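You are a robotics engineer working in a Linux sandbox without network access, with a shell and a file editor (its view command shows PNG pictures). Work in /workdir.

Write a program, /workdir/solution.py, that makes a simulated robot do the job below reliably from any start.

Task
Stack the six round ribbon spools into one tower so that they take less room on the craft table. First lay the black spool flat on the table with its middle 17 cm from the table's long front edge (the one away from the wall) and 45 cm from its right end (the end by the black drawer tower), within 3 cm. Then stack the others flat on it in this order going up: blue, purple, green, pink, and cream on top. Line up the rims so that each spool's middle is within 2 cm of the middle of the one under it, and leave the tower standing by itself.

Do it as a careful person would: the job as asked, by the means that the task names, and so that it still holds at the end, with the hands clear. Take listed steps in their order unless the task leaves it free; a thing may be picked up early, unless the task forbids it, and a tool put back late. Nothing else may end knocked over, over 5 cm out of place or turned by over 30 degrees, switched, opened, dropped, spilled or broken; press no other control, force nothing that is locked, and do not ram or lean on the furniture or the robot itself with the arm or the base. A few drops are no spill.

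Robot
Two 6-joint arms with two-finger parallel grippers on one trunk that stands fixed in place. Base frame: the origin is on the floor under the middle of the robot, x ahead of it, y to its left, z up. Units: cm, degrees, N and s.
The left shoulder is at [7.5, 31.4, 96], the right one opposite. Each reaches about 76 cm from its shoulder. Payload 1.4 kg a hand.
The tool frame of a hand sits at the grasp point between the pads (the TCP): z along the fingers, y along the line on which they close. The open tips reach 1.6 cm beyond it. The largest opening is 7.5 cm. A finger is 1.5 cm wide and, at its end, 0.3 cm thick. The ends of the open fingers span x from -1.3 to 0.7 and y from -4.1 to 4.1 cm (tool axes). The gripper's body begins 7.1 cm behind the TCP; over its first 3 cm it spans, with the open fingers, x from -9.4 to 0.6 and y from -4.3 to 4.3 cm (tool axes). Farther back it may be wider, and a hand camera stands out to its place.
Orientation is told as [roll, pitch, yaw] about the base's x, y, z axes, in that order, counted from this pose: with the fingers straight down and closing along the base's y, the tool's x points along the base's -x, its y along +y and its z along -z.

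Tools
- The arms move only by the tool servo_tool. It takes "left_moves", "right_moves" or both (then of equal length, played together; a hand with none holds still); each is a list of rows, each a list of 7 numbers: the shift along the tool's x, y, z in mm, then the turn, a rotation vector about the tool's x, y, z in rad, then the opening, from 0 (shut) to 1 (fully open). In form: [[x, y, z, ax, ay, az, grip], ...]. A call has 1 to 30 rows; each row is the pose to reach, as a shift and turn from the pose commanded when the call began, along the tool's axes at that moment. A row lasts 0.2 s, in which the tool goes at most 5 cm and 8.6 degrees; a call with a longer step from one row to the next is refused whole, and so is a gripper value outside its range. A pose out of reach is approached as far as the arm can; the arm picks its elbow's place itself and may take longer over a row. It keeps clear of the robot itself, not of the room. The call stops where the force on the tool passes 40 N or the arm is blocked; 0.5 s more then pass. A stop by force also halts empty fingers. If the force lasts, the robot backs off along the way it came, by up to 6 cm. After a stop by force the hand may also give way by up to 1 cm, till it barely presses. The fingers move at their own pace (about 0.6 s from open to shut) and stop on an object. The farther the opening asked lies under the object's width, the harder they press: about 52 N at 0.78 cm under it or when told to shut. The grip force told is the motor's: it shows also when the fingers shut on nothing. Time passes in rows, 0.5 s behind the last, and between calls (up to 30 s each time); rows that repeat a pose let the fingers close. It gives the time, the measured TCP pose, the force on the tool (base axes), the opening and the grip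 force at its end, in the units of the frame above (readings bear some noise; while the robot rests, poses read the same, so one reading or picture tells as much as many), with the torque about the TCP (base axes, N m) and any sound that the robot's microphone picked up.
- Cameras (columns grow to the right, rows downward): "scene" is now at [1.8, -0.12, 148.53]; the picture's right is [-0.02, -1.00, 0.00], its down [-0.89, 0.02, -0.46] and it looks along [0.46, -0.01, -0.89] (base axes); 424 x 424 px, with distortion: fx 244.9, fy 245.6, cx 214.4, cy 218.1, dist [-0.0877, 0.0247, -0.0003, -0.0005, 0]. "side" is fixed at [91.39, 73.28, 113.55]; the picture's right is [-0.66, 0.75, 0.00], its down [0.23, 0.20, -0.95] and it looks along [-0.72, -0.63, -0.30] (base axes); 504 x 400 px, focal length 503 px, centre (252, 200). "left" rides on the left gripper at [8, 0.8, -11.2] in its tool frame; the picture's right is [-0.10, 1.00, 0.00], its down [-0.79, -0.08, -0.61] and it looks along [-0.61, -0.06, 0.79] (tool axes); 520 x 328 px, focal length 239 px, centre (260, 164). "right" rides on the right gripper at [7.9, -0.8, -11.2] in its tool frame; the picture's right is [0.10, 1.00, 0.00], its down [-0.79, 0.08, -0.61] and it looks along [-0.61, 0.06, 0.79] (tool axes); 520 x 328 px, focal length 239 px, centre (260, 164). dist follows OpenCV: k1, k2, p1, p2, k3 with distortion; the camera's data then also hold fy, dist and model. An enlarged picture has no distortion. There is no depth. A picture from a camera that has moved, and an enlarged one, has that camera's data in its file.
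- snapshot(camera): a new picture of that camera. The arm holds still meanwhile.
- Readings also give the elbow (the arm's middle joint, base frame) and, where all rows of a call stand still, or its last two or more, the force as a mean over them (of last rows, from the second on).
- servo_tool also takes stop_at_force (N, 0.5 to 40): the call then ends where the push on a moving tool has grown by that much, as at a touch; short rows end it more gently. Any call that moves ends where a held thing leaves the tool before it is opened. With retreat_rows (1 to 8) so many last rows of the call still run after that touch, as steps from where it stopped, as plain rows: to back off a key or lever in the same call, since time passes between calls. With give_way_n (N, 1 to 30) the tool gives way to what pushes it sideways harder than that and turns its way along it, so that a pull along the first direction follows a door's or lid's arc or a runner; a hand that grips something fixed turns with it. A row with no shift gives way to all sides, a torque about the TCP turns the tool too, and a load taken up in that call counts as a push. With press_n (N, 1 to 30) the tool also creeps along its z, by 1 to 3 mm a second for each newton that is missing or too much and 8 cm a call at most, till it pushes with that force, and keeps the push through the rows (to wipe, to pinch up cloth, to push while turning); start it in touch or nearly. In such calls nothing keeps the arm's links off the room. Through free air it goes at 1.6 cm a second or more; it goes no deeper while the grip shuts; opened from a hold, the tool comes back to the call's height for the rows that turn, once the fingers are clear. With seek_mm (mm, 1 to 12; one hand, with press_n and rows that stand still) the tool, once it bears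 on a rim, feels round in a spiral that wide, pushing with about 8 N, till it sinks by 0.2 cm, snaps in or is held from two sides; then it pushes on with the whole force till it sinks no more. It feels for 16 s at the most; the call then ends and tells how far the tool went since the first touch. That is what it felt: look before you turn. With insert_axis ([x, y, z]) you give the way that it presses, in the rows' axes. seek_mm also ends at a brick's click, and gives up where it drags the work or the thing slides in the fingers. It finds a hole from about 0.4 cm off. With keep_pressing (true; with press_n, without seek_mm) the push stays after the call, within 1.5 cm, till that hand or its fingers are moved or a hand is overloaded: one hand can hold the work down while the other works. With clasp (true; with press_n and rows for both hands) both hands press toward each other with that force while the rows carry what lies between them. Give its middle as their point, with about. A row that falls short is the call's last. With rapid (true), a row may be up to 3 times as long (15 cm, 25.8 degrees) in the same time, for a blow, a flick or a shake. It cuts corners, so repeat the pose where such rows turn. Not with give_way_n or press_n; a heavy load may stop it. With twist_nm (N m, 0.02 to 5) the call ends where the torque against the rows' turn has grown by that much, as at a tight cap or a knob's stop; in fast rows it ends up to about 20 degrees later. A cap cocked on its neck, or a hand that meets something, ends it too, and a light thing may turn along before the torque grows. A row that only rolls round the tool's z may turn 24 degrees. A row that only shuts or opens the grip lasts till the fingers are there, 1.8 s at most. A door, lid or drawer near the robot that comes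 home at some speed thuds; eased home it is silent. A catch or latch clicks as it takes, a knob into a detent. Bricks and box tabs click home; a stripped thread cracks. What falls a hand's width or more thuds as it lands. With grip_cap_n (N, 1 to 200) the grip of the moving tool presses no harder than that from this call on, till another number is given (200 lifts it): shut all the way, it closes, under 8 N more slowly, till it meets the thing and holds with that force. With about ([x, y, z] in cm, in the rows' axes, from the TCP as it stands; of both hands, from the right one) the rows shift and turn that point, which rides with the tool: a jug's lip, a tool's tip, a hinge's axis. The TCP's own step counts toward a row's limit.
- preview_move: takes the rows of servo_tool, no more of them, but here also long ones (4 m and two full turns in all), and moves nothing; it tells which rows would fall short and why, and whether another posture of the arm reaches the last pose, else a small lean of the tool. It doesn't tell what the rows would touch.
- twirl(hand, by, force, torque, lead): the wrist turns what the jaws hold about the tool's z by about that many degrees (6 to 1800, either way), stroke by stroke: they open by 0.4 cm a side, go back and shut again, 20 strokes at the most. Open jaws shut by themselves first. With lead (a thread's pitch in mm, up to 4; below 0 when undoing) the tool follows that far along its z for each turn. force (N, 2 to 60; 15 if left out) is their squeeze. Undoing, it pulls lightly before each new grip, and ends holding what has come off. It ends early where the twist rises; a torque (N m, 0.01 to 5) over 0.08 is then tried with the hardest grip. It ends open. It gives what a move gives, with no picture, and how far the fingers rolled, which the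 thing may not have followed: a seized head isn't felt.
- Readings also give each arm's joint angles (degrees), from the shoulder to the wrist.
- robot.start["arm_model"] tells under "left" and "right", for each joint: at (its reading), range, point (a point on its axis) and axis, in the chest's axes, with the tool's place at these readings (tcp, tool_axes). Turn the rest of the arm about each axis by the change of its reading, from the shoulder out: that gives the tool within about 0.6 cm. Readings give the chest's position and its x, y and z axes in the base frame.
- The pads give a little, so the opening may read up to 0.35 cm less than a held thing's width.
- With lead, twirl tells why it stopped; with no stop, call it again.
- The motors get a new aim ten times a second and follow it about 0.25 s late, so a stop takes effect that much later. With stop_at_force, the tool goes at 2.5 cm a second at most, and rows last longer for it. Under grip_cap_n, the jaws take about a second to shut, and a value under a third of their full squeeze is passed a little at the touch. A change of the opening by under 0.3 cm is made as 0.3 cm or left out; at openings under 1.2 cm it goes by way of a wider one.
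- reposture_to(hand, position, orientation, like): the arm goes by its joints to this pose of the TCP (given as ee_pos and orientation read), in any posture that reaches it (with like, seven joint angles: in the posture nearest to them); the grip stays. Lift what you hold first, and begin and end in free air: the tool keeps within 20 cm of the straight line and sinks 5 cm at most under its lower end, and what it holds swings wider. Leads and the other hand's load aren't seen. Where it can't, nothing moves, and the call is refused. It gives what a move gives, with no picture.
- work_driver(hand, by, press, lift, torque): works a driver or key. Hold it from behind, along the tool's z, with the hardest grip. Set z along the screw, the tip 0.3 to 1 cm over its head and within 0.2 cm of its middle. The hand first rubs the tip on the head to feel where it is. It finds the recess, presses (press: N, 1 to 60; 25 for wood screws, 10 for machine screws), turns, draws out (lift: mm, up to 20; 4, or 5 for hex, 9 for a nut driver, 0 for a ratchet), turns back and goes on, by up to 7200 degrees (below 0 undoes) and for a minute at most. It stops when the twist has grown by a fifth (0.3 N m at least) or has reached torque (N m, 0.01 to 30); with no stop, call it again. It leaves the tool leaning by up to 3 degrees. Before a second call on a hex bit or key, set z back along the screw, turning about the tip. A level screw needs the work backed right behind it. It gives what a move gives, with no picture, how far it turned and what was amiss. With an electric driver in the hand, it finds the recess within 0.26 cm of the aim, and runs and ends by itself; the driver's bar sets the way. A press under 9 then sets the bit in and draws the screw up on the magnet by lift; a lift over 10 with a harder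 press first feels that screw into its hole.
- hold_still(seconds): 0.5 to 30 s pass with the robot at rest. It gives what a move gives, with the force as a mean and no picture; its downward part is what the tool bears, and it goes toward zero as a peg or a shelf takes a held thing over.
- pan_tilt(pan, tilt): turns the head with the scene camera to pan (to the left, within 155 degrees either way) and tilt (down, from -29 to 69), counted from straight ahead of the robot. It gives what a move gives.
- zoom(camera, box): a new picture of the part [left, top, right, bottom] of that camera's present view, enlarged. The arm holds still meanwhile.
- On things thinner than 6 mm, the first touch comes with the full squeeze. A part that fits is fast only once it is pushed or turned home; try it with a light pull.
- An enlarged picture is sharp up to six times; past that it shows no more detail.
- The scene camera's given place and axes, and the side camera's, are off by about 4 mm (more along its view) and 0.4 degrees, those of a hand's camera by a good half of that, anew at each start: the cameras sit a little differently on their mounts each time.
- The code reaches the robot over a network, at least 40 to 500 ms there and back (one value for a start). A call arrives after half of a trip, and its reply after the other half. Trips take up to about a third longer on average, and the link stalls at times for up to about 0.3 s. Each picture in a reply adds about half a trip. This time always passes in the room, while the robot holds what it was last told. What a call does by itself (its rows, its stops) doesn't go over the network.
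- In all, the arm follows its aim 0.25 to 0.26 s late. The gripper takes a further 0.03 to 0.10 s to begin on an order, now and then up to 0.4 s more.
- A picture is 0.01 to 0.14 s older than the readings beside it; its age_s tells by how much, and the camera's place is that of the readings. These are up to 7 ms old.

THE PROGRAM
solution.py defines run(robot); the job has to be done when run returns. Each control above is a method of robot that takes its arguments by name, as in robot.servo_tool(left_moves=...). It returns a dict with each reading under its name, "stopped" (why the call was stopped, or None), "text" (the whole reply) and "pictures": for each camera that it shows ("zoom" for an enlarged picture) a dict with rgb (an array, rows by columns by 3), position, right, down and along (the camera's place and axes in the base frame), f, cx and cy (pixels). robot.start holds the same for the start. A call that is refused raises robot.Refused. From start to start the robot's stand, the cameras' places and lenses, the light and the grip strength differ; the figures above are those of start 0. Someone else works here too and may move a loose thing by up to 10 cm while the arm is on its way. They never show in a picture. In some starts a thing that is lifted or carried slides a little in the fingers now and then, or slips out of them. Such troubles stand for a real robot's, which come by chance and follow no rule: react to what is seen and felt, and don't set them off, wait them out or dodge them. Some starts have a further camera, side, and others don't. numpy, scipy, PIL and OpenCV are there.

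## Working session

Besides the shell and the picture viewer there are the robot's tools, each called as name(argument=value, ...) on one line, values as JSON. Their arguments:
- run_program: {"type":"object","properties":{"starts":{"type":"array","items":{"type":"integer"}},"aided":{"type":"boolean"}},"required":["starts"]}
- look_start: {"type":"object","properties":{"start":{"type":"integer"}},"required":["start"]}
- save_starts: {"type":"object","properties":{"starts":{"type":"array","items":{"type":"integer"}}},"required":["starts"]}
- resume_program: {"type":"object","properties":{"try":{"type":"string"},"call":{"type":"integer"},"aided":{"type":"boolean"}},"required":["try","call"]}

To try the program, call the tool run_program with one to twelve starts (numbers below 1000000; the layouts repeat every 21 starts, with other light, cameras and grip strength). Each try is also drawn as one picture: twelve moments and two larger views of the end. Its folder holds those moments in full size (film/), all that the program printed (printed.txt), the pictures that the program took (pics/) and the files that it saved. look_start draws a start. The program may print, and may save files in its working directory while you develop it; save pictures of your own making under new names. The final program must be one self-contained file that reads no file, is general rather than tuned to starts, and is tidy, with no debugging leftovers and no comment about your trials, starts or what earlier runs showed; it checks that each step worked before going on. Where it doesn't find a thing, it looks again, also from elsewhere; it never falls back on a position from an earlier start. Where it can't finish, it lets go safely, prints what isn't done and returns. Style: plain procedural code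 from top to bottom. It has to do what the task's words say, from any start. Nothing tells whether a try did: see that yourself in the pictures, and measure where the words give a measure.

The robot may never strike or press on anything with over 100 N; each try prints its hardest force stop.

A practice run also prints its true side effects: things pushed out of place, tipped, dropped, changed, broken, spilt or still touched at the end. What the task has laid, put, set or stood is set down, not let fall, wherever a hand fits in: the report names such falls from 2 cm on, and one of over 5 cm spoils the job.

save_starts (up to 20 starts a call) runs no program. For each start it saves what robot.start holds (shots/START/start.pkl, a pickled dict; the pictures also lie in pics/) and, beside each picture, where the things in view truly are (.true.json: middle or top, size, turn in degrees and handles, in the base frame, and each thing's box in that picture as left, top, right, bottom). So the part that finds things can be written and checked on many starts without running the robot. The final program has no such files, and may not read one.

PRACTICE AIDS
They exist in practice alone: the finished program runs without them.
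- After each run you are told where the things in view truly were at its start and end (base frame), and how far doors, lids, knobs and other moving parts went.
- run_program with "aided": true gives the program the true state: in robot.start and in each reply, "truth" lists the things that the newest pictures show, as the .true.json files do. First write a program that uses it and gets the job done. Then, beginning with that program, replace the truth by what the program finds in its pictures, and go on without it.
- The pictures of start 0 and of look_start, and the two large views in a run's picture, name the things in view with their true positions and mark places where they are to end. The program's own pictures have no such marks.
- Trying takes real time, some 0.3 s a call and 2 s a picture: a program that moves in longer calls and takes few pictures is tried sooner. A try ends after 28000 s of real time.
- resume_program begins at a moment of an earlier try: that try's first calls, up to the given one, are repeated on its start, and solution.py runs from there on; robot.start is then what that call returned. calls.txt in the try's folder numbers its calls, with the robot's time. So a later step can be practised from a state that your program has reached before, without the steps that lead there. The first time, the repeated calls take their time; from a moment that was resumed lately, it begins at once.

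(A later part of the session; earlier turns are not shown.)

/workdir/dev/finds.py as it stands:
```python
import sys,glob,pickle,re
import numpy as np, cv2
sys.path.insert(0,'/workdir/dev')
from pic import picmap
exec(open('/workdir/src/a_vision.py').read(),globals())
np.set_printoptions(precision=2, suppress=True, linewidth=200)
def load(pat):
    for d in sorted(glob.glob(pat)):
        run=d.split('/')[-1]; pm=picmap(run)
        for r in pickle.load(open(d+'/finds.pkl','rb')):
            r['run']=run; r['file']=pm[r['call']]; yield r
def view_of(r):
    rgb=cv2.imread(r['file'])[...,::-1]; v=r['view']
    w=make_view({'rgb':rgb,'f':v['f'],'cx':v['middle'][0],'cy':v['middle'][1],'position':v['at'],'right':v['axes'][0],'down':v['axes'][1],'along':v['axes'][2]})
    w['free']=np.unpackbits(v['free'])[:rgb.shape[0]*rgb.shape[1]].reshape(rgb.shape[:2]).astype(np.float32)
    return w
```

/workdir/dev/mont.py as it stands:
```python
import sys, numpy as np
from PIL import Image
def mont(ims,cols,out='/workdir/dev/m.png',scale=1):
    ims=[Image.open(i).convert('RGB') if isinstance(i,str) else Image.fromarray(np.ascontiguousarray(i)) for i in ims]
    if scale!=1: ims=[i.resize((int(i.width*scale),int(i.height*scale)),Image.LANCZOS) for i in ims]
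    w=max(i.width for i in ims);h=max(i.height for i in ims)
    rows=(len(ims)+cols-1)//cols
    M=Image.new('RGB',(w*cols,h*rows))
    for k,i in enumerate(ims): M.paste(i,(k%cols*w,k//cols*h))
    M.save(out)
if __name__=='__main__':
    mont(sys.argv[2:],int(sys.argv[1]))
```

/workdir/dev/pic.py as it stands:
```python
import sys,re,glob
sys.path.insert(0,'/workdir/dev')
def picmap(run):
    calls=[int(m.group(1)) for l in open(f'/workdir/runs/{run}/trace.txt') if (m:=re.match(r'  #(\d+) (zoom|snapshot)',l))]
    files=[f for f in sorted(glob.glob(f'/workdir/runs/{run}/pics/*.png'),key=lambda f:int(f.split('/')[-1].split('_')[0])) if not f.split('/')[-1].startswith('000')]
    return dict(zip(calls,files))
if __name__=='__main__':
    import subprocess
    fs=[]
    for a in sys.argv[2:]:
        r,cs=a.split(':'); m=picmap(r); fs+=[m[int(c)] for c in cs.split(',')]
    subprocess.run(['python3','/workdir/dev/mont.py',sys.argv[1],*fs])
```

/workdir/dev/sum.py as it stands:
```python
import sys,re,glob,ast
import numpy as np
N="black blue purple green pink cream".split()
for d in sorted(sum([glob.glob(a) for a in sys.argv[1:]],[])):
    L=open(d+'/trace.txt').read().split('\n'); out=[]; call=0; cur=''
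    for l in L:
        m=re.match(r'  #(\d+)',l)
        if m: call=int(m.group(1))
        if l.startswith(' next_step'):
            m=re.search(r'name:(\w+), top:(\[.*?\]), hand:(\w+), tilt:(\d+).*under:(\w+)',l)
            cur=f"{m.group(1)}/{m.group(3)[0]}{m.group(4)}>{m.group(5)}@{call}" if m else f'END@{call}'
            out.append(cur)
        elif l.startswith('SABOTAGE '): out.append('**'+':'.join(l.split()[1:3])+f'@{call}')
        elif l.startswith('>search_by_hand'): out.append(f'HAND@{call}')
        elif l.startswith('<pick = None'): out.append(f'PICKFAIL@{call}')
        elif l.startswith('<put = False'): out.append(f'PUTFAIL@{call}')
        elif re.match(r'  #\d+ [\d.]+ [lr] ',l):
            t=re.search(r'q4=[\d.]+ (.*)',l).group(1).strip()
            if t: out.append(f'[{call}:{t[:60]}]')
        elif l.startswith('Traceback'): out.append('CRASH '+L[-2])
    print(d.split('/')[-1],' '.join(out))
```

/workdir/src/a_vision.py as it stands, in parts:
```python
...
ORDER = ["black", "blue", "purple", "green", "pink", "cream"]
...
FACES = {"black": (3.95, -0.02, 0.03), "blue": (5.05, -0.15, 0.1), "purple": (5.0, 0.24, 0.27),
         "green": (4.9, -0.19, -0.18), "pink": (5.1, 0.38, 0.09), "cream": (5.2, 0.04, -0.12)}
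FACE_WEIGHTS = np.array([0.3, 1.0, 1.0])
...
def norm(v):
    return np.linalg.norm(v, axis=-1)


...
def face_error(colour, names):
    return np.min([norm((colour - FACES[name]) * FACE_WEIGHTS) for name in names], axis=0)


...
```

run_program(starts=[40,41,42,43,44,45,46,47,48,49,50,51])

```text
start 40: the program ran to its end; ended at 372 s after 277 calls; force stops 0; side effects: none; picture: runs/013_start40/film.png
truly, at the start (base frame, cm): ribbon spool middle [52.0, 19.0, 75.9], turned -90.0 degrees; craft table front strip top [46.5, 50.0, 75.0], turned -90.0 degrees; ribbon spool middle [52.0, -5.0, 75.9], turned -90.0 degrees; ribbon spool middle [39.0, 7.0, 75.9], turned -90.0 degrees; ribbon spool middle [43.0, -17.0, 75.9], turned -90.0 degrees; ribbon spool middle [41.0, -5.0, 75.9], turned -90.0 degrees; ribbon spool middle [41.0, 19.0, 75.9], turned -90.0 degrees; bone folder middle [64.5, -8.3, 75.2], turned 82.0 degrees; pencil middle [62.5, -27.0, 75.4], turned -87.0 degrees; paper glue bottle middle [68.0, 5.0, 80.6], turned 80.0 degrees
truly, at the end (base frame, cm): ribbon spool middle [49.8, 7.9, 75.9], turned -103.0 degrees; craft table front strip top [46.5, 50.0, 75.0], turned -90.0 degrees; ribbon spool middle [49.9, 8.0, 77.7], turned -78.0 degrees; ribbon spool middle [50.0, 8.0, 79.5], turned -81.0 degrees; ribbon spool middle [50.0, 8.3, 81.3], turned -67.0 degrees; ribbon spool middle [49.8, 8.6, 83.1], turned -83.0 degrees; ribbon spool middle [49.6, 8.6, 84.9], turned -68.0 degrees
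truly, parts that move: glue gun switch slides from 0 (shut) to 7 (open) mm: 0 at the start, 0 to 0 on the way, 0 at the end
The tower stands.

start 41: the program ran to its end; ended at 214 s after 165 calls; force stops 0; side effects: none; picture: runs/013_start41/film.png
truly, at the start (base frame, cm): ribbon spool middle [52.0, 19.0, 75.9], turned -90.0 degrees; craft table front strip top [46.5, 50.0, 75.0], turned -90.0 degrees; ribbon spool middle [52.0, -5.0, 75.9], turned -90.0 degrees; ribbon spool middle [39.0, 7.0, 75.9], turned -90.0 degrees; ribbon spool middle [43.0, -17.0, 75.9], turned -90.0 degrees; ribbon spool middle [41.0, -5.0, 75.9], turned -90.0 degrees; ribbon spool middle [41.0, 19.0, 75.9], turned -90.0 degrees; bone folder middle [64.5, -8.3, 75.2], turned 82.0 degrees; pencil middle [62.5, -27.0, 75.4], turned -87.0 degrees; paper glue bottle middle [68.0, 5.0, 80.6], turned 80.0 degrees
truly, at the end (base frame, cm): ribbon spool middle [49.7, 7.0, 75.9], turned -105.0 degrees; craft table front strip top [46.5, 50.0, 75.0], turned -90.0 degrees; ribbon spool middle [49.8, 7.0, 77.7], turned -80.0 degrees; ribbon spool middle [49.7, 7.2, 79.5], turned -83.0 degrees; ribbon spool middle [49.9, 7.3, 81.3], turned -66.0 degrees; ribbon spool middle [49.9, 7.2, 83.1], turned -73.0 degrees; ribbon spool middle [49.7, 7.2, 84.9], turned -100.0 degrees
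The tower stands.

start 42: the program ran to its end; ended at 220 s after 160 calls; force stops 0; side effects: none; picture: runs/013_start42/film.png
truly, at the start (base frame, cm): ribbon spool middle [52.0, 24.0, 75.9], turned -90.0 degrees; craft table front strip top [46.5, 55.0, 75.0], turned -90.0 degrees; ribbon spool middle [52.0, 0.0, 75.9], turned -90.0 degrees; ribbon spool middle [39.0, 12.0, 75.9], turned -90.0 degrees; ribbon spool middle [43.0, -12.0, 75.9], turned -90.0 degrees; ribbon spool middle [41.0, 0.0, 75.9], turned -90.0 degrees; ribbon spool middle [41.0, 24.0, 75.9], turned -90.0 degrees
truly, at the end (base frame, cm): ribbon spool middle [49.6, 12.4, 75.9], turned -103.0 degrees; craft table front strip top [46.5, 55.0, 75.0], turned -90.0 degrees; ribbon spool middle [49.6, 12.6, 77.7], turned -79.0 degrees; ribbon spool middle [49.8, 12.9, 79.5], turned -83.0 degrees; ribbon spool middle [49.9, 13.0, 81.3], turned -63.0 degrees; ribbon spool middle [49.9, 13.1, 83.1], turned -71.0 degrees; ribbon spool middle [49.9, 13.2, 84.9], turned -99.0 degrees
The tower stands.

start 43: the program ran to its end; ended at 202 s after 154 calls; force stops 0; side effects: none; picture: runs/013_start43/film.png
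truly, at the start (base frame, cm): ribbon spool middle [47.0, 19.0, 75.9], turned -90.0 degrees; craft table front strip top [41.5, 50.0, 75.0], turned -90.0 degrees; ribbon spool middle [47.0, -5.0, 75.9], turned -90.0 degrees; ribbon spool middle [34.0, 7.0, 75.9], turned -90.0 degrees; ribbon spool middle [38.0, -17.0, 75.9], turned -90.0 degrees; ribbon spool middle [36.0, -5.0, 75.9], turned -90.0 degrees; ribbon spool middle [36.0, 19.0, 75.9], turned -90.0 degrees; paper glue bottle middle [63.0, 5.0, 80.6], turned 80.0 degrees; ivory paper rosebud middle [70.6, 32.4, 75.7], turned -12.0 degrees; bone folder middle [59.5, -8.3, 75.2], turned 82.0 degrees; tacky glue bottle middle [72.0, 7.0, 81.5], turned 85.0 degrees; pencil middle [57.5, -27.0, 75.4], turned -87.0 degrees; small pale pink paper rose middle [72.8, 32.8, 75.9], turned -120.0 degrees; bag of pale pink roses middle [77.7, 30.8, 75.8]
truly, at the end (base frame, cm): ribbon spool middle [44.7, 7.3, 75.9], turned -105.0 degrees; craft table front strip top [41.5, 50.0, 75.0], turned -90.0 degrees; ribbon spool middle [44.9, 7.4, 77.7], turned -79.0 degrees; ribbon spool middle [45.0, 7.7, 79.5], turned -79.0 degrees; ribbon spool middle [44.9, 7.8, 81.3], turned -67.0 degrees; ribbon spool middle [44.7, 8.1, 83.1], turned -67.0 degrees; ribbon spool middle [44.6, 8.3, 84.9], turned -91.0 degrees; pencil middle [57.5, -27.0, 75.4], turned -87.0 degrees
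truly, parts that move: glue gun trigger slides from 0 (shut) to 12 (open) mm: -0 at the start, -0 to -0 on the way, -0 at the end
The tower stands.

start 44: the program ran to its end; ended at 203 s after 160 calls; force stops 0; side effects: none; picture: runs/013_start44/film.png
truly, at the start (base frame, cm): ribbon spool middle [52.0, 19.0, 75.9], turned -90.0 degrees; craft table front strip top [46.5, 50.0, 75.0], turned -90.0 degrees; ribbon spool middle [52.0, -5.0, 75.9], turned -90.0 degrees; ribbon spool middle [39.0, 7.0, 75.9], turned -90.0 degrees; ribbon spool middle [43.0, -17.0, 75.9], turned -90.0 degrees; ribbon spool middle [41.0, -5.0, 75.9], turned -90.0 degrees; ribbon spool middle [41.0, 19.0, 75.9], turned -90.0 degrees; bone folder middle [64.5, -8.3, 75.2], turned 82.0 degrees; pencil middle [62.5, -27.0, 75.4], turned -87.0 degrees
truly, at the end (base frame, cm): ribbon spool middle [49.5, 7.3, 75.9], turned -104.0 degrees; craft table front strip top [46.5, 50.0, 75.0], turned -90.0 degrees; ribbon spool middle [49.6, 7.6, 77.7], turned -82.0 degrees; ribbon spool middle [49.7, 7.7, 79.5], turned -83.0 degrees; ribbon spool middle [49.7, 8.1, 81.3], turned -64.0 degrees; ribbon spool middle [49.6, 8.3, 83.1], turned -68.0 degrees; ribbon spool middle [49.4, 7.9, 84.9], turned -100.0 degrees
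The tower stands.

start 45: the program ran to its end; ended at 227 s after 155 calls; force stops 0; side effects: none; picture: runs/013_start45/film.png
truly, at the start (base frame, cm): ribbon spool middle [52.0, 24.0, 75.9], turned -90.0 degrees; craft table front strip top [46.5, 55.0, 75.0], turned -90.0 degrees; ribbon spool middle [52.0, 0.0, 75.9], turned -90.0 degrees; ribbon spool middle [39.0, 12.0, 75.9], turned -90.0 degrees; ribbon spool middle [43.0, -12.0, 75.9], turned -90.0 degrees; ribbon spool middle [41.0, 0.0, 75.9], turned -90.0 degrees; ribbon spool middle [41.0, 24.0, 75.9], turned -90.0 degrees; bone folder middle [64.5, -3.3, 75.2], turned 82.0 degrees; pencil middle [62.5, -22.0, 75.4], turned -87.0 degrees; paper glue bottle middle [68.0, 10.0, 80.6], turned 80.0 degrees
truly, at the end (base frame, cm): ribbon spool middle [49.6, 12.3, 75.9], turned -104.0 degrees; craft table front strip top [46.5, 55.0, 75.0], turned -90.0 degrees; ribbon spool middle [49.9, 12.5, 77.7], turned -79.0 degrees; ribbon spool middle [50.1, 12.6, 79.5], turned -81.0 degrees; ribbon spool middle [50.0, 12.8, 81.3], turned -58.0 degrees; ribbon spool middle [50.0, 12.9, 83.1], turned -70.0 degrees; ribbon spool middle [49.9, 12.8, 84.9], turned -117.0 degrees
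The tower stands.

start 46: the program ran to its end; ended at 243 s after 161 calls; force stops 0; side effects: none; picture: runs/013_start46/film.png
truly, at the start (base frame, cm): ribbon spool middle [47.0, 19.0, 75.9], turned -90.0 degrees; craft table front strip top [41.5, 50.0, 75.0], turned -90.0 degrees; ribbon spool middle [47.0, -5.0, 75.9], turned -90.0 degrees; ribbon spool middle [34.0, 7.0, 75.9], turned -90.0 degrees; ribbon spool middle [38.0, -17.0, 75.9], turned -90.0 degrees; ribbon spool middle [36.0, -5.0, 75.9], turned -90.0 degrees; ribbon spool middle [36.0, 19.0, 75.9], turned -90.0 degrees; rose picture panel middle [65.1, 60.0, 75.3], turned -165.0 degrees; bone folder middle [59.5, -8.3, 75.2], turned 82.0 degrees; paper glue bottle middle [63.0, 5.0, 80.6], turned 80.0 degrees; pencil middle [57.5, -27.0, 75.4], turned -87.0 degrees; card sheet middle [70.9, 56.1, 75.2], its own corners [[56.7, 66.8, 75.2], [57.2, 44.8, 75.2], [85.2, 45.4, 75.2], [84.7, 67.4, 75.2]], 100% lying open
truly, at the end (base frame, cm): ribbon spool middle [44.7, 7.1, 75.9], turned -105.0 degrees; craft table front strip top [41.5, 50.0, 75.0], turned -90.0 degrees; ribbon spool middle [45.0, 7.2, 77.7], turned -80.0 degrees; ribbon spool middle [45.1, 7.3, 79.5], turned -81.0 degrees; ribbon spool middle [45.2, 7.6, 81.3], turned -69.0 degrees; ribbon spool middle [45.3, 7.7, 83.1], turned -70.0 degrees; ribbon spool middle [45.3, 7.7, 84.9], turned -98.0 degrees; pencil middle [57.5, -27.0, 75.4], turned -87.0 degrees
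The tower stands.

start 47: the program ran to its end; ended at 363 s after 154 calls; force stops 0; side effects: none; picture: runs/013_start47/film.png
truly, at the start (base frame, cm): ribbon spool middle [52.0, 19.0, 75.9], turned -90.0 degrees; craft table front strip top [46.5, 50.0, 75.0], turned -90.0 degrees; ribbon spool middle [52.0, -5.0, 75.9], turned -90.0 degrees; ribbon spool middle [39.0, 7.0, 75.9], turned -90.0 degrees; ribbon spool middle [43.0, -17.0, 75.9], turned -90.0 degrees; ribbon spool middle [41.0, -5.0, 75.9], turned -90.0 degrees; ribbon spool middle [41.0, 19.0, 75.9], turned -90.0 degrees
truly, at the end (base frame, cm): ribbon spool middle [49.7, 7.2, 75.9], turned -102.0 degrees; craft table front strip top [46.5, 50.0, 75.0], turned -90.0 degrees; ribbon spool middle [49.8, 7.3, 77.7], turned -75.0 degrees; ribbon spool middle [39.0, 7.0, 75.9], turned -90.0 degrees; ribbon spool middle [43.0, -17.0, 75.9], turned -90.0 degrees; ribbon spool middle [41.0, -5.0, 75.9], turned -90.0 degrees; ribbon spool middle [41.0, 19.0, 75.9], turned -90.0 degrees
Not stacked: black, blue, purple, green, pink, cream

start 48: the program ran to its end; ended at 293 s after 168 calls; force stops 0; side effects: none; picture: runs/013_start48/film.png
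truly, at the start (base frame, cm): ribbon spool middle [52.0, 24.0, 75.9], turned -90.0 degrees; craft table front strip top [46.5, 55.0, 75.0], turned -90.0 degrees; ribbon spool middle [52.0, 0.0, 75.9], turned -90.0 degrees; ribbon spool middle [39.0, 12.0, 75.9], turned -90.0 degrees; ribbon spool middle [43.0, -12.0, 75.9], turned -90.0 degrees; ribbon spool middle [41.0, 0.0, 75.9], turned -90.0 degrees; ribbon spool middle [41.0, 24.0, 75.9], turned -90.0 degrees; bone folder middle [64.5, -3.3, 75.2], turned 82.0 degrees
truly, at the end (base frame, cm): ribbon spool middle [49.4, 12.8, 75.9], turned -106.0 degrees; craft table front strip top [46.5, 55.0, 75.0], turned -90.0 degrees; ribbon spool middle [49.6, 12.8, 77.7], turned -78.0 degrees; ribbon spool middle [49.7, 12.9, 79.5], turned -82.0 degrees; ribbon spool middle [49.7, 13.1, 81.3], turned -63.0 degrees; ribbon spool middle [50.0, 13.3, 83.1], turned -72.0 degrees; ribbon spool middle [49.9, 13.3, 84.9], turned -101.0 degrees
The tower stands.

start 49: the program ran to its end; ended at 199 s after 158 calls; force stops 0; side effects: none; picture: runs/013_start49/film.png
truly, at the start (base frame, cm): ribbon spool middle [47.0, 19.0, 75.9], turned -90.0 degrees; craft table front strip top [41.5, 50.0, 75.0], turned -90.0 degrees; ribbon spool middle [47.0, -5.0, 75.9], turned -90.0 degrees; ribbon spool middle [34.0, 7.0, 75.9], turned -90.0 degrees; ribbon spool middle [38.0, -17.0, 75.9], turned -90.0 degrees; ribbon spool middle [36.0, -5.0, 75.9], turned -90.0 degrees; ribbon spool middle [36.0, 19.0, 75.9], turned -90.0 degrees; bone folder middle [59.5, -8.3, 75.2], turned 82.0 degrees; pencil middle [57.5, -27.0, 75.4], turned -87.0 degrees; paper glue bottle middle [63.0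, 5.0, 80.6], turned 80.0 degrees; eraser middle [70.0, -8.5, 75.6], turned -70.0 degrees; tacky glue bottle middle [72.0, 7.0, 81.5], turned 85.0 degrees
truly, at the end (base frame, cm): ribbon spool middle [45.2, 7.3, 75.9], turned -108.0 degrees; craft table front strip top [41.5, 50.0, 75.0], turned -90.0 degrees; ribbon spool middle [45.2, 7.2, 77.7], turned -81.0 degrees; ribbon spool middle [45.1, 7.4, 79.5], turned -81.0 degrees; ribbon spool middle [44.9, 7.8, 81.3], turned -68.0 degrees; ribbon spool middle [44.8, 7.9, 83.1], turned -71.0 degrees; ribbon spool middle [44.6, 7.9, 84.9], turned -100.0 degrees; pencil middle [57.5, -27.0, 75.4], turned -87.0 degrees
truly, parts that move: glue gun trigger slides from 0 (shut) to 12 (open) mm: -0 at the start, -0 to -0 on the way, -0 at the end
The tower stands.

start 50: the program ran to its end; ended at 203 s after 159 calls; force stops 0; side effects: none; picture: runs/013_start50/film.png
truly, at the start (base frame, cm): ribbon spool middle [52.0, 19.0, 75.9], turned -90.0 degrees; craft table front strip top [46.5, 50.0, 75.0], turned -90.0 degrees; ribbon spool middle [52.0, -5.0, 75.9], turned -90.0 degrees; ribbon spool middle [39.0, 7.0, 75.9], turned -90.0 degrees; ribbon spool middle [43.0, -17.0, 75.9], turned -90.0 degrees; ribbon spool middle [41.0, -5.0, 75.9], turned -90.0 degrees; ribbon spool middle [41.0, 19.0, 75.9], turned -90.0 degrees; bone folder middle [64.5, -8.3, 75.2], turned 82.0 degrees; pencil middle [62.5, -27.0, 75.4], turned -87.0 degrees
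truly, at the end (base frame, cm): ribbon spool middle [49.8, 7.3, 75.9], turned -106.0 degrees; craft table front strip top [46.5, 50.0, 75.0], turned -90.0 degrees; ribbon spool middle [49.8, 7.4, 77.7], turned -81.0 degrees; ribbon spool middle [49.8, 7.4, 79.5], turned -83.0 degrees; ribbon spool middle [49.8, 7.6, 81.3], turned -69.0 degrees; ribbon spool middle [49.7, 7.8, 83.1], turned -72.0 degrees; ribbon spool middle [49.5, 7.8, 84.9], turned -111.0 degrees
The tower stands.

start 51: the program ran to its end; ended at 207 s after 163 calls; force stops 0; side effects: none; picture: runs/013_start51/film.png
truly, at the start (base frame, cm): ribbon spool middle [52.0, 24.0, 75.9], turned -90.0 degrees; craft table front strip top [46.5, 55.0, 75.0], turned -90.0 degrees; ribbon spool middle [52.0, 0.0, 75.9], turned -90.0 degrees; ribbon spool middle [39.0, 12.0, 75.9], turned -90.0 degrees; ribbon spool middle [43.0, -12.0, 75.9], turned -90.0 degrees; ribbon spool middle [41.0, 0.0, 75.9], turned -90.0 degrees; ribbon spool middle [41.0, 24.0, 75.9], turned -90.0 degrees; paper glue bottle middle [68.0, 10.0, 80.6], turned 80.0 degrees; bone folder middle [64.5, -3.3, 75.2], turned 82.0 degrees; pencil middle [62.5, -22.0, 75.4], turned -87.0 degrees
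truly, at the end (base frame, cm): ribbon spool middle [50.9, 12.3, 75.9], turned -101.0 degrees; craft table front strip top [46.5, 55.0, 75.0], turned -90.0 degrees; ribbon spool middle [50.9, 12.4, 77.7], turned -79.0 degrees; ribbon spool middle [51.0, 12.5, 79.5], turned -80.0 degrees; ribbon spool middle [51.3, 12.7, 81.3], turned -62.0 degrees; ribbon spool middle [51.4, 12.8, 83.1], turned -71.0 degrees; ribbon spool middle [51.4, 12.7, 84.9], turned -101.0 degrees
The tower stands.
```

```bash
cd /workdir; python3 dev/sum.py 'runs/013*' | cut -c1-520; grep -n -E "close_look|<survey|find_flat|next_step|>search|<put|<pick" runs/013_start47/trace.txt | sed -n 9,40p | cut -c1-420
```

```text
013_start40 black/l24>None@12 blue/l32>black@38 PUTFAIL@59 blue/r32>black@68 pink/r24>None@95 purple/l24>blue@119 green/r32>purple@141 pink/l24>green@164 cream/l24>pink@190 PICKFAIL@197 cream/l24>pink@201 PICKFAIL@210 cream/l24>pink@214 PICKFAIL@219 cream/l24>pink@223 PICKFAIL@228 cream/l24>pink@232 PICKFAIL@241 cream/l24>pink@245 PICKFAIL@250 cream/l24>pink@254
013_start41 black/l24>None@12 blue/l32>black@38 purple/l24>blue@63 green/r32>purple@91 pink/l24>green@115 cream/l24>pink@140
013_start42 black/l24>None@12 blue/l24>black@35 purple/l24>blue@60 green/l28>purple@85 pink/l24>green@110 cream/l24>pink@135
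013_start43 black/l24>None@12 blue/l24>black@37 purple/l24>blue@62 green/r24>purple@85 pink/l24>green@108 cream/l24>pink@132
013_start44 black/l24>None@12 blue/l28>black@37 purple/l24>blue@64 green/l32>purple@87 pink/l24>green@112 cream/l24>pink@137
013_start45 black/l24>None@12 blue/l24>black@37 purple/l24>blue@61 green/l24>purple@84 pink/l24>green@109 cream/l24>pink@132
013_start46 black/l24>None@12 blue/l24>black@35 purple/l24>blue@63 green/r28>purple@88 pink/l24>green@112 cream/l24>pink@137
013_start47 HAND@29 HAND@32 black/l24>None@35 HAND@88 HAND@91 blue/r28>black@94 HAND@148 HAND@151 END@154
013_start48 black/l24>None@12 blue/l24>black@38 purple/l24>blue@67 green/l28>purple@91 pink/l24>green@116 cream/l24>pink@143
013_start49 black/l24>None@12 blue/l24>black@37 purple/l24>blue@62 green/r28>purple@87 pink/l24>green@110 cream/l24>pink@135
013_start50 black/l24>None@12 blue/l28>black@39 purple/l24>blue@64 green/r32>purple@86 pink/l24>green@109 cream/l24>pink@135
013_start51 black/l24>None@12 blue/l24>black@38 purple/l24>blue@63 green/l28>purple@87 pink/l24>green@114 cream/l24>pink@140
26: close_look() = None
28: close_look() = None
32: find_flat_spools() = {cream:<top [41.42 18.19 76.35] lean 0.2 q 0.93>, black:<top [52.36 18.14 76.36] lean 0.3 q 0.91>, blue:<top [52.36 -5.86 76.47] lean 0.8 q 0.90>, pink:<top [41.39 -5.84 76.4 ] lean 0.3 q 0.89>, purple:<top [39.32  6.21 76.4 ] lean 2.0 q 0.89>, green:<top [ 43.3  -17.85  76.49] lean 2.3 q 0.88>}
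34: close_look() = None
36: close_look() = None
40: find_flat_spools() = {cream:<top [40.97 18.19 76.33] lean 0.2 q 0.95>, blue:<top [51.77 -5.87 76.51] lean 0.3 q 0.93>, purple:<top [38.89  6.18 76.34] lean 1.6 q 0.92>, pink:<top [40.85 -5.83 76.48] lean 0.5 q 0.90>, green:<top [ 42.72 -17.8   76.52] lean 2.5 q 0.87>, black:<top [51.91 18.13 76.28] lean 0.5 q 0.87>}
42: close_look() = None
44: close_look() = None
48: find_flat_spools() = {cream:<top [41.05 18.14 76.34] lean 0.5 q 0.94>, blue:<top [51.98 -5.85 76.43] lean 0.6 q 0.91>, purple:<top [38.98  6.14 76.38] lean 1.8 q 0.91>, pink:<top [41.06 -5.85 76.4 ] lean 0.4 q 0.90>, green:<top [ 42.97 -17.83  76.48] lean 1.5 q 0.88>, black:<top [51.98 18.09 76.31] lean 1.1 q 0.86>}
50: close_look() = None
52: close_look() = None
53:>search_by_hand(left)
59:>search_by_hand(right)
65:<survey None {black:<top [52.15 18.14 76.32] lean 0.0>, blue:<top [52.2  -5.87 76.32] lean 0.0>, purple:<top [39.16  6.17 76.32] lean 0.0>, green:<top [ 43.19 -17.91  76.32] lean 0.0>, cream:<top [40.36 18.48 76.32] lean 2.4>, pink:<top [41.14 -4.2  76.32] lean 1.4>} 74.51749340968307
66: next_step() = {name:black, top:[49.56  6.29 76.32], hand:left, tilt:24, pick_yaw:-14.41, put_yaw:-28.57, cost:3.42, under:None}
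95:<pick = <top [52.08 19.19 76.73] lean 0.1 q 0.74 tool [-0.41 -0.12  0.26] n [-0.41  0.   -0.91]>
113:<put = True
121: find_flat_spools() = {black:<top [49.64  6.2  76.44] lean 0.5 q 0.95>, cream:<top [41.12 18.14 76.36] lean 0.4 q 0.95>, pink:<top [39.38 -5.58 79.86] lean 3.9 q 0.94>, purple:<top [39.03  6.12 76.43] lean 2.0 q 0.91>, blue:<top [52.02 -5.9  76.47] lean 0.6 q 0.90>, green:<top [ 42.98 -17.86  76.49] lean 2.6 q 0.88>}
123: close_look() = <top [49.91  6.32 76.18] lean 1.2 q 0.94>
125: close_look() = None
127: close_look() = None
129: close_look() = None
131: close_look() = None
135: find_flat_spools() = {black:<top [49.97  6.26 76.45] lean 1.1 q 0.97>, cream:<top [41.42 18.21 76.38] lean 0.2 q 0.93>, purple:<top [39.33  6.22 76.42] lean 2.0 q 0.91>, pink:<top [41.42 -5.83 76.42] lean 0.1 q 0.90>, blue:<top [52.37 -5.86 76.48] lean 0.7 q 0.90>, green:<top [ 43.31 -17.85  76.51] lean 2.4 q 0.89>}
137: close_look() = None
139: close_look() = None
141: close_look() = None
143: close_look() = None
147: find_flat_spools() = {black:<top [49.51  6.24 76.35] lean 0.4 q 0.95>, cream:<top [40.97 18.19 76.31] lean 0.4 q 0.94>, pink:<top [40.83 -5.84 76.47] lean 0.2 q 0.91>, purple:<top [38.87  6.17 76.34] lean 1.8 q 0.91>, blue:<top [51.77 -5.88 76.51] lean 0.0 q 0.90>, green:<top [ 42.72 -17.83  76.53] lean 1.7 q 0.85>}
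149: close_look() = None
151: close_look() = None
153: close_look() = None
```

```bash
cd /workdir; sed -n 8,30p runs/013_start47/trace.txt | cut -c1-150; python3 dev/pic.py 4 013_start47:5,6,7,8,9,10,11,12
```

```text
  #6 zoom {'camera': 'scene', 'box': [141, 203, 198, 261]}
 close_look() = None
  #7 zoom {'camera': 'scene', 'box': [195, 183, 250, 237]}
 close_look() = <top [52.23 -5.87 76.27] lean 0.4 q 0.99>
  #8 zoom {'camera': 'scene', 'box': [195, 201, 253, 260]}
 close_look() = None
  #9 zoom {'camera': 'scene', 'box': [222, 197, 278, 254]}
 close_look() = <top [ 43.06 -17.86  76.55] lean 0.7 q 0.93>
  #10 zoom {'camera': 'scene', 'box': [167, 206, 226, 265]}
 close_look() = <top [39.13  6.17 76.37] lean 0.5 q 0.99>
  #11 zoom {'camera': 'scene', 'box': [145, 185, 199, 238]}
 close_look() = <top [52.38 18.23 75.99] lean 0.5 q 0.97>
 find_goal() = ([49.56  6.29 74.52], R)
<measure_table = True
>survey()
  #12 zoom {'camera': 'scene', 'box': [104, 116, 316, 328]}
 find_flat_spools() = {cream:<top [41.12 18.13 76.37] lean 0.3 q 0.93>, pink:<top [41.08 -5.86 76.43] lean 0.3 q 0.90>, purple:<top [39.02  6.12 76.43
  #13 zoom {'camera': 'scene', 'box': [195, 201, 253, 259]}
 close_look() = None
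  #14 zoom {'camera': 'scene', 'box': [142, 204, 198, 260]}
 close_look() = None
  #15 pan_tilt {'pan': 18, 'tilt': 52}
  #16 snapshot {'camera': 'scene'}
```

View /workdir/dev/m.png

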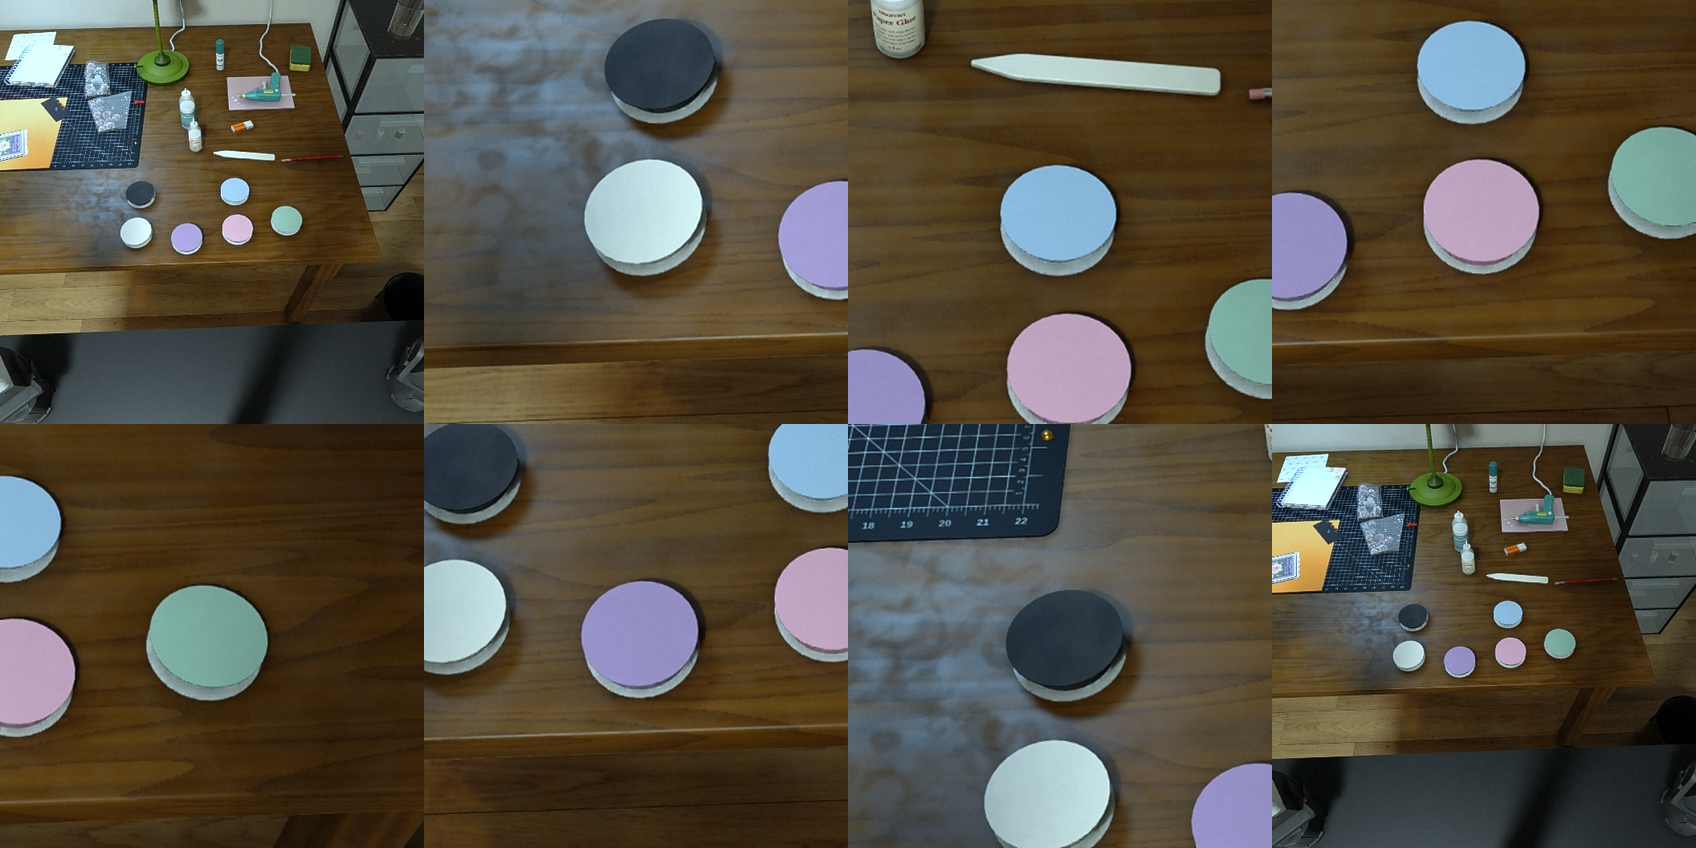

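```bash
cd /workdir/dev; cat > t8.py <<'E'
from finds import *
import collections
D=collections.defaultdict(list)
for p in ('011*','012*','013*'):
  for r in load('/workdir/runs/'+p):
    if r['res'] and len(r['args'][0])==1 and r['res']['quality']>0.7:
        cam='head' if r['view']['at'][2]>125 else re.search(r'_(left|right|zoom)',r['file']).group(1)
        if cam!='head':
            tr=open(f"/workdir/runs/{r['run']}/trace.txt").read(); cam=re.search(rf"#{r['call']} zoom {{'camera': '(\w+)'",tr).group(1)
        D[r['run'],cam].append((r['args'][0][0],r['res']['colour']))
res=collections.defaultdict(list); casts=collections.defaultdict(dict)
for (run,cam),L in D.items():
    per={n:np.median([c for m,c in L if m==n],0)-FACES[n] for n in set(m for m,_ in L)}
    cast=np.mean([v for n,v in per.items() if n!='black' or len(per)==1],0); casts[run][cam]=cast
    if len(per)>=4:
        for m,c in L: res[cam=='head',m].append(c-FACES[m]-cast)
for run,c in casts.items(): print(run,*[f'{k} {c[k]}' for k in ('head','left','right') if k in c])
for k in sorted(res): print(k,len(res[k]),np.mean(res[k],0),np.std(res[k],0),np.percentile(norm(np.array(res[k])*FACE_WEIGHTS),[50,99,100]))
for a in ORDER: print(a,[round(float(face_error(np.array(FACES[a]),[b])),2) for b in ORDER])
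E
python3 t8.py
```

```text
011_start18 head [-0.01 -0.03 -0.  ] left [-0.17 -0.01 -0.  ] right [-0.28 -0.07  0.02]
011_start19 head [0.18 0.   0.01] left [-0.19  0.01 -0.05] right [-0.4  -0.03  0.03]
011_start20 head [ 0.12  0.03 -0.05] left [-0.09  0.03 -0.02] right [-0.16  0.01 -0.05]
011_start21 head [ 0.22 -0.04  0.02] left [-0.17  0.01 -0.02] right [ 0.08 -0.05  0.04]
011_start22 head [ 0.15 -0.03  0.02] left [-0.07  0.01  0.01] right [-0.39  0.    0.  ]
011_start8 head [ 0.07 -0.03  0.08] left [-0.23 -0.02  0.07] right [-0.35  0.07  0.04]
012_start21 head [ 0.22 -0.05  0.02] left [-0.29  0.01 -0.01]
012_start23 head [ 0.21 -0.02  0.04] left [-0.1   0.05  0.02] right [ 0.04 -0.04  0.06]
012_start24 head [ 0.17  0.01 -0.01] left [-0.07 -0.03  0.03]
012_start25 head [ 0.1   0.04 -0.02] left [-0.22  0.04 -0.01] right [-0.08  0.02  0.01]
012_start26 head [0.05 0.03 0.  ] left [-0.19  0.02  0.04]
012_start27 head [ 0.15  0.03 -0.03] left [-0.24 -0.    0.01]
012_start28 head [ 0.05  0.   -0.  ] left [-0.09 -0.    0.  ] right [-0.19 -0.01 -0.01]
012_start29 head [-0.01  0.05 -0.02] left [-0.07 -0.01  0.04] right [-0.27  0.03  0.04]
012_start30 head [0.14 0.01 0.01] left [-0.25  0.01 -0.02]
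012_start31 head [ 0.31 -0.03  0.03] left [ 0.03 -0.04  0.04] right [-0.06  0.01  0.01]
013_start40 head [ 0.09 -0.1   0.05] left [-0.2  -0.08  0.06] right [-0.3  -0.01  0.01]
013_start41 head [ 0.02  0.07 -0.01] left [-0.15  0.02  0.02] right [-0.33  0.07 -0.02]
013_start42 head [ 0.07 -0.07  0.01] left [-0.36  0.   -0.03]
013_start43 head [ 0.16  0.07 -0.06] left [-0.02  0.06  0.02] right [ 0.    0.07 -0.03]
013_start44 head [ 0.11  0.05 -0.04] left [-0.27  0.04 -0.05]
013_start45 head [0.24 0.03 0.  ] left [-0.07  0.01  0.01]
013_start46 head [ 0.01  0.02 -0.03] left [-0.03  0.04 -0.  ] right [-0.27  0.03  0.01]
013_start47 head [ 0.24 -0.17  0.07] left [ 0.18 -0.12  0.07] right [ 0.07 -0.08  0.05]
013_start48 head [ 0.19 -0.02  0.04] left [-0.37 -0.01  0.02]
013_start49 head [ 0.26 -0.01  0.02] left [-0.1   0.04  0.01] right [-0.24  0.03  0.02]
013_start50 head [ 0.14  0.06 -0.02] left [-0.1   0.01 -0.  ] right [-0.13  0.05 -0.03]
013_start51 head [ 0.22 -0.02  0.01] left [-0.29 -0.03  0.01]
(False, 'black') 192 [ 0.02  0.01 -0.02] [0.1  0.03 0.03] [0.05 0.12 0.12]
(False, 'blue') 203 [-0.02 -0.02  0.  ] [0.16 0.02 0.03] [0.04 0.15 0.17]
(False, 'cream') 217 [-0.01 -0.01 -0.  ] [0.11 0.03 0.04] [0.05 0.12 0.17]
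(False, 'green') 166 [ 0.04 -0.03  0.01] [0.18 0.03 0.04] [0.07 0.17 0.17]
(False, 'pink') 198 [-0.04  0.04 -0.01] [0.17 0.02 0.02] [0.06 0.15 0.16]
(False, 'purple') 186 [-0.1   0.02  0.01] [0.15 0.02 0.03] [0.05 0.13 0.14]
(True, 'black') 103 [ 0.01  0.   -0.  ] [0.06 0.02 0.03] [0.03 0.1  0.1 ]
(True, 'blue') 120 [0.04 0.   0.  ] [0.04 0.02 0.02] [0.02 0.19 0.21]
(True, 'cream') 146 [-0.02 -0.    0.01] [0.11 0.01 0.02] [0.02 0.1  0.11]
(True, 'green') 159 [ 0.05 -0.01  0.02] [0.08 0.02 0.02] [0.04 0.1  0.13]
(True, 'pink') 117 [-0.01  0.01 -0.01] [0.05 0.01 0.01] [0.02 0.1  0.1 ]
(True, 'purple') 109 [-0.04 -0.   -0.01] [0.02 0.01 0.01] [0.02 0.05 0.05]
black [0.0, 0.36, 0.47, 0.39, 0.53, 0.41]
blue [0.36, 0.0, 0.43, 0.29, 0.53, 0.29]
purple [0.47, 0.43, 0.0, 0.62, 0.23, 0.44]
green [0.39, 0.29, 0.62, 0.0, 0.63, 0.25]
pink [0.53, 0.53, 0.23, 0.63, 0.0, 0.4]
cream [0.41, 0.29, 0.44, 0.25, 0.4, 0.0]
```

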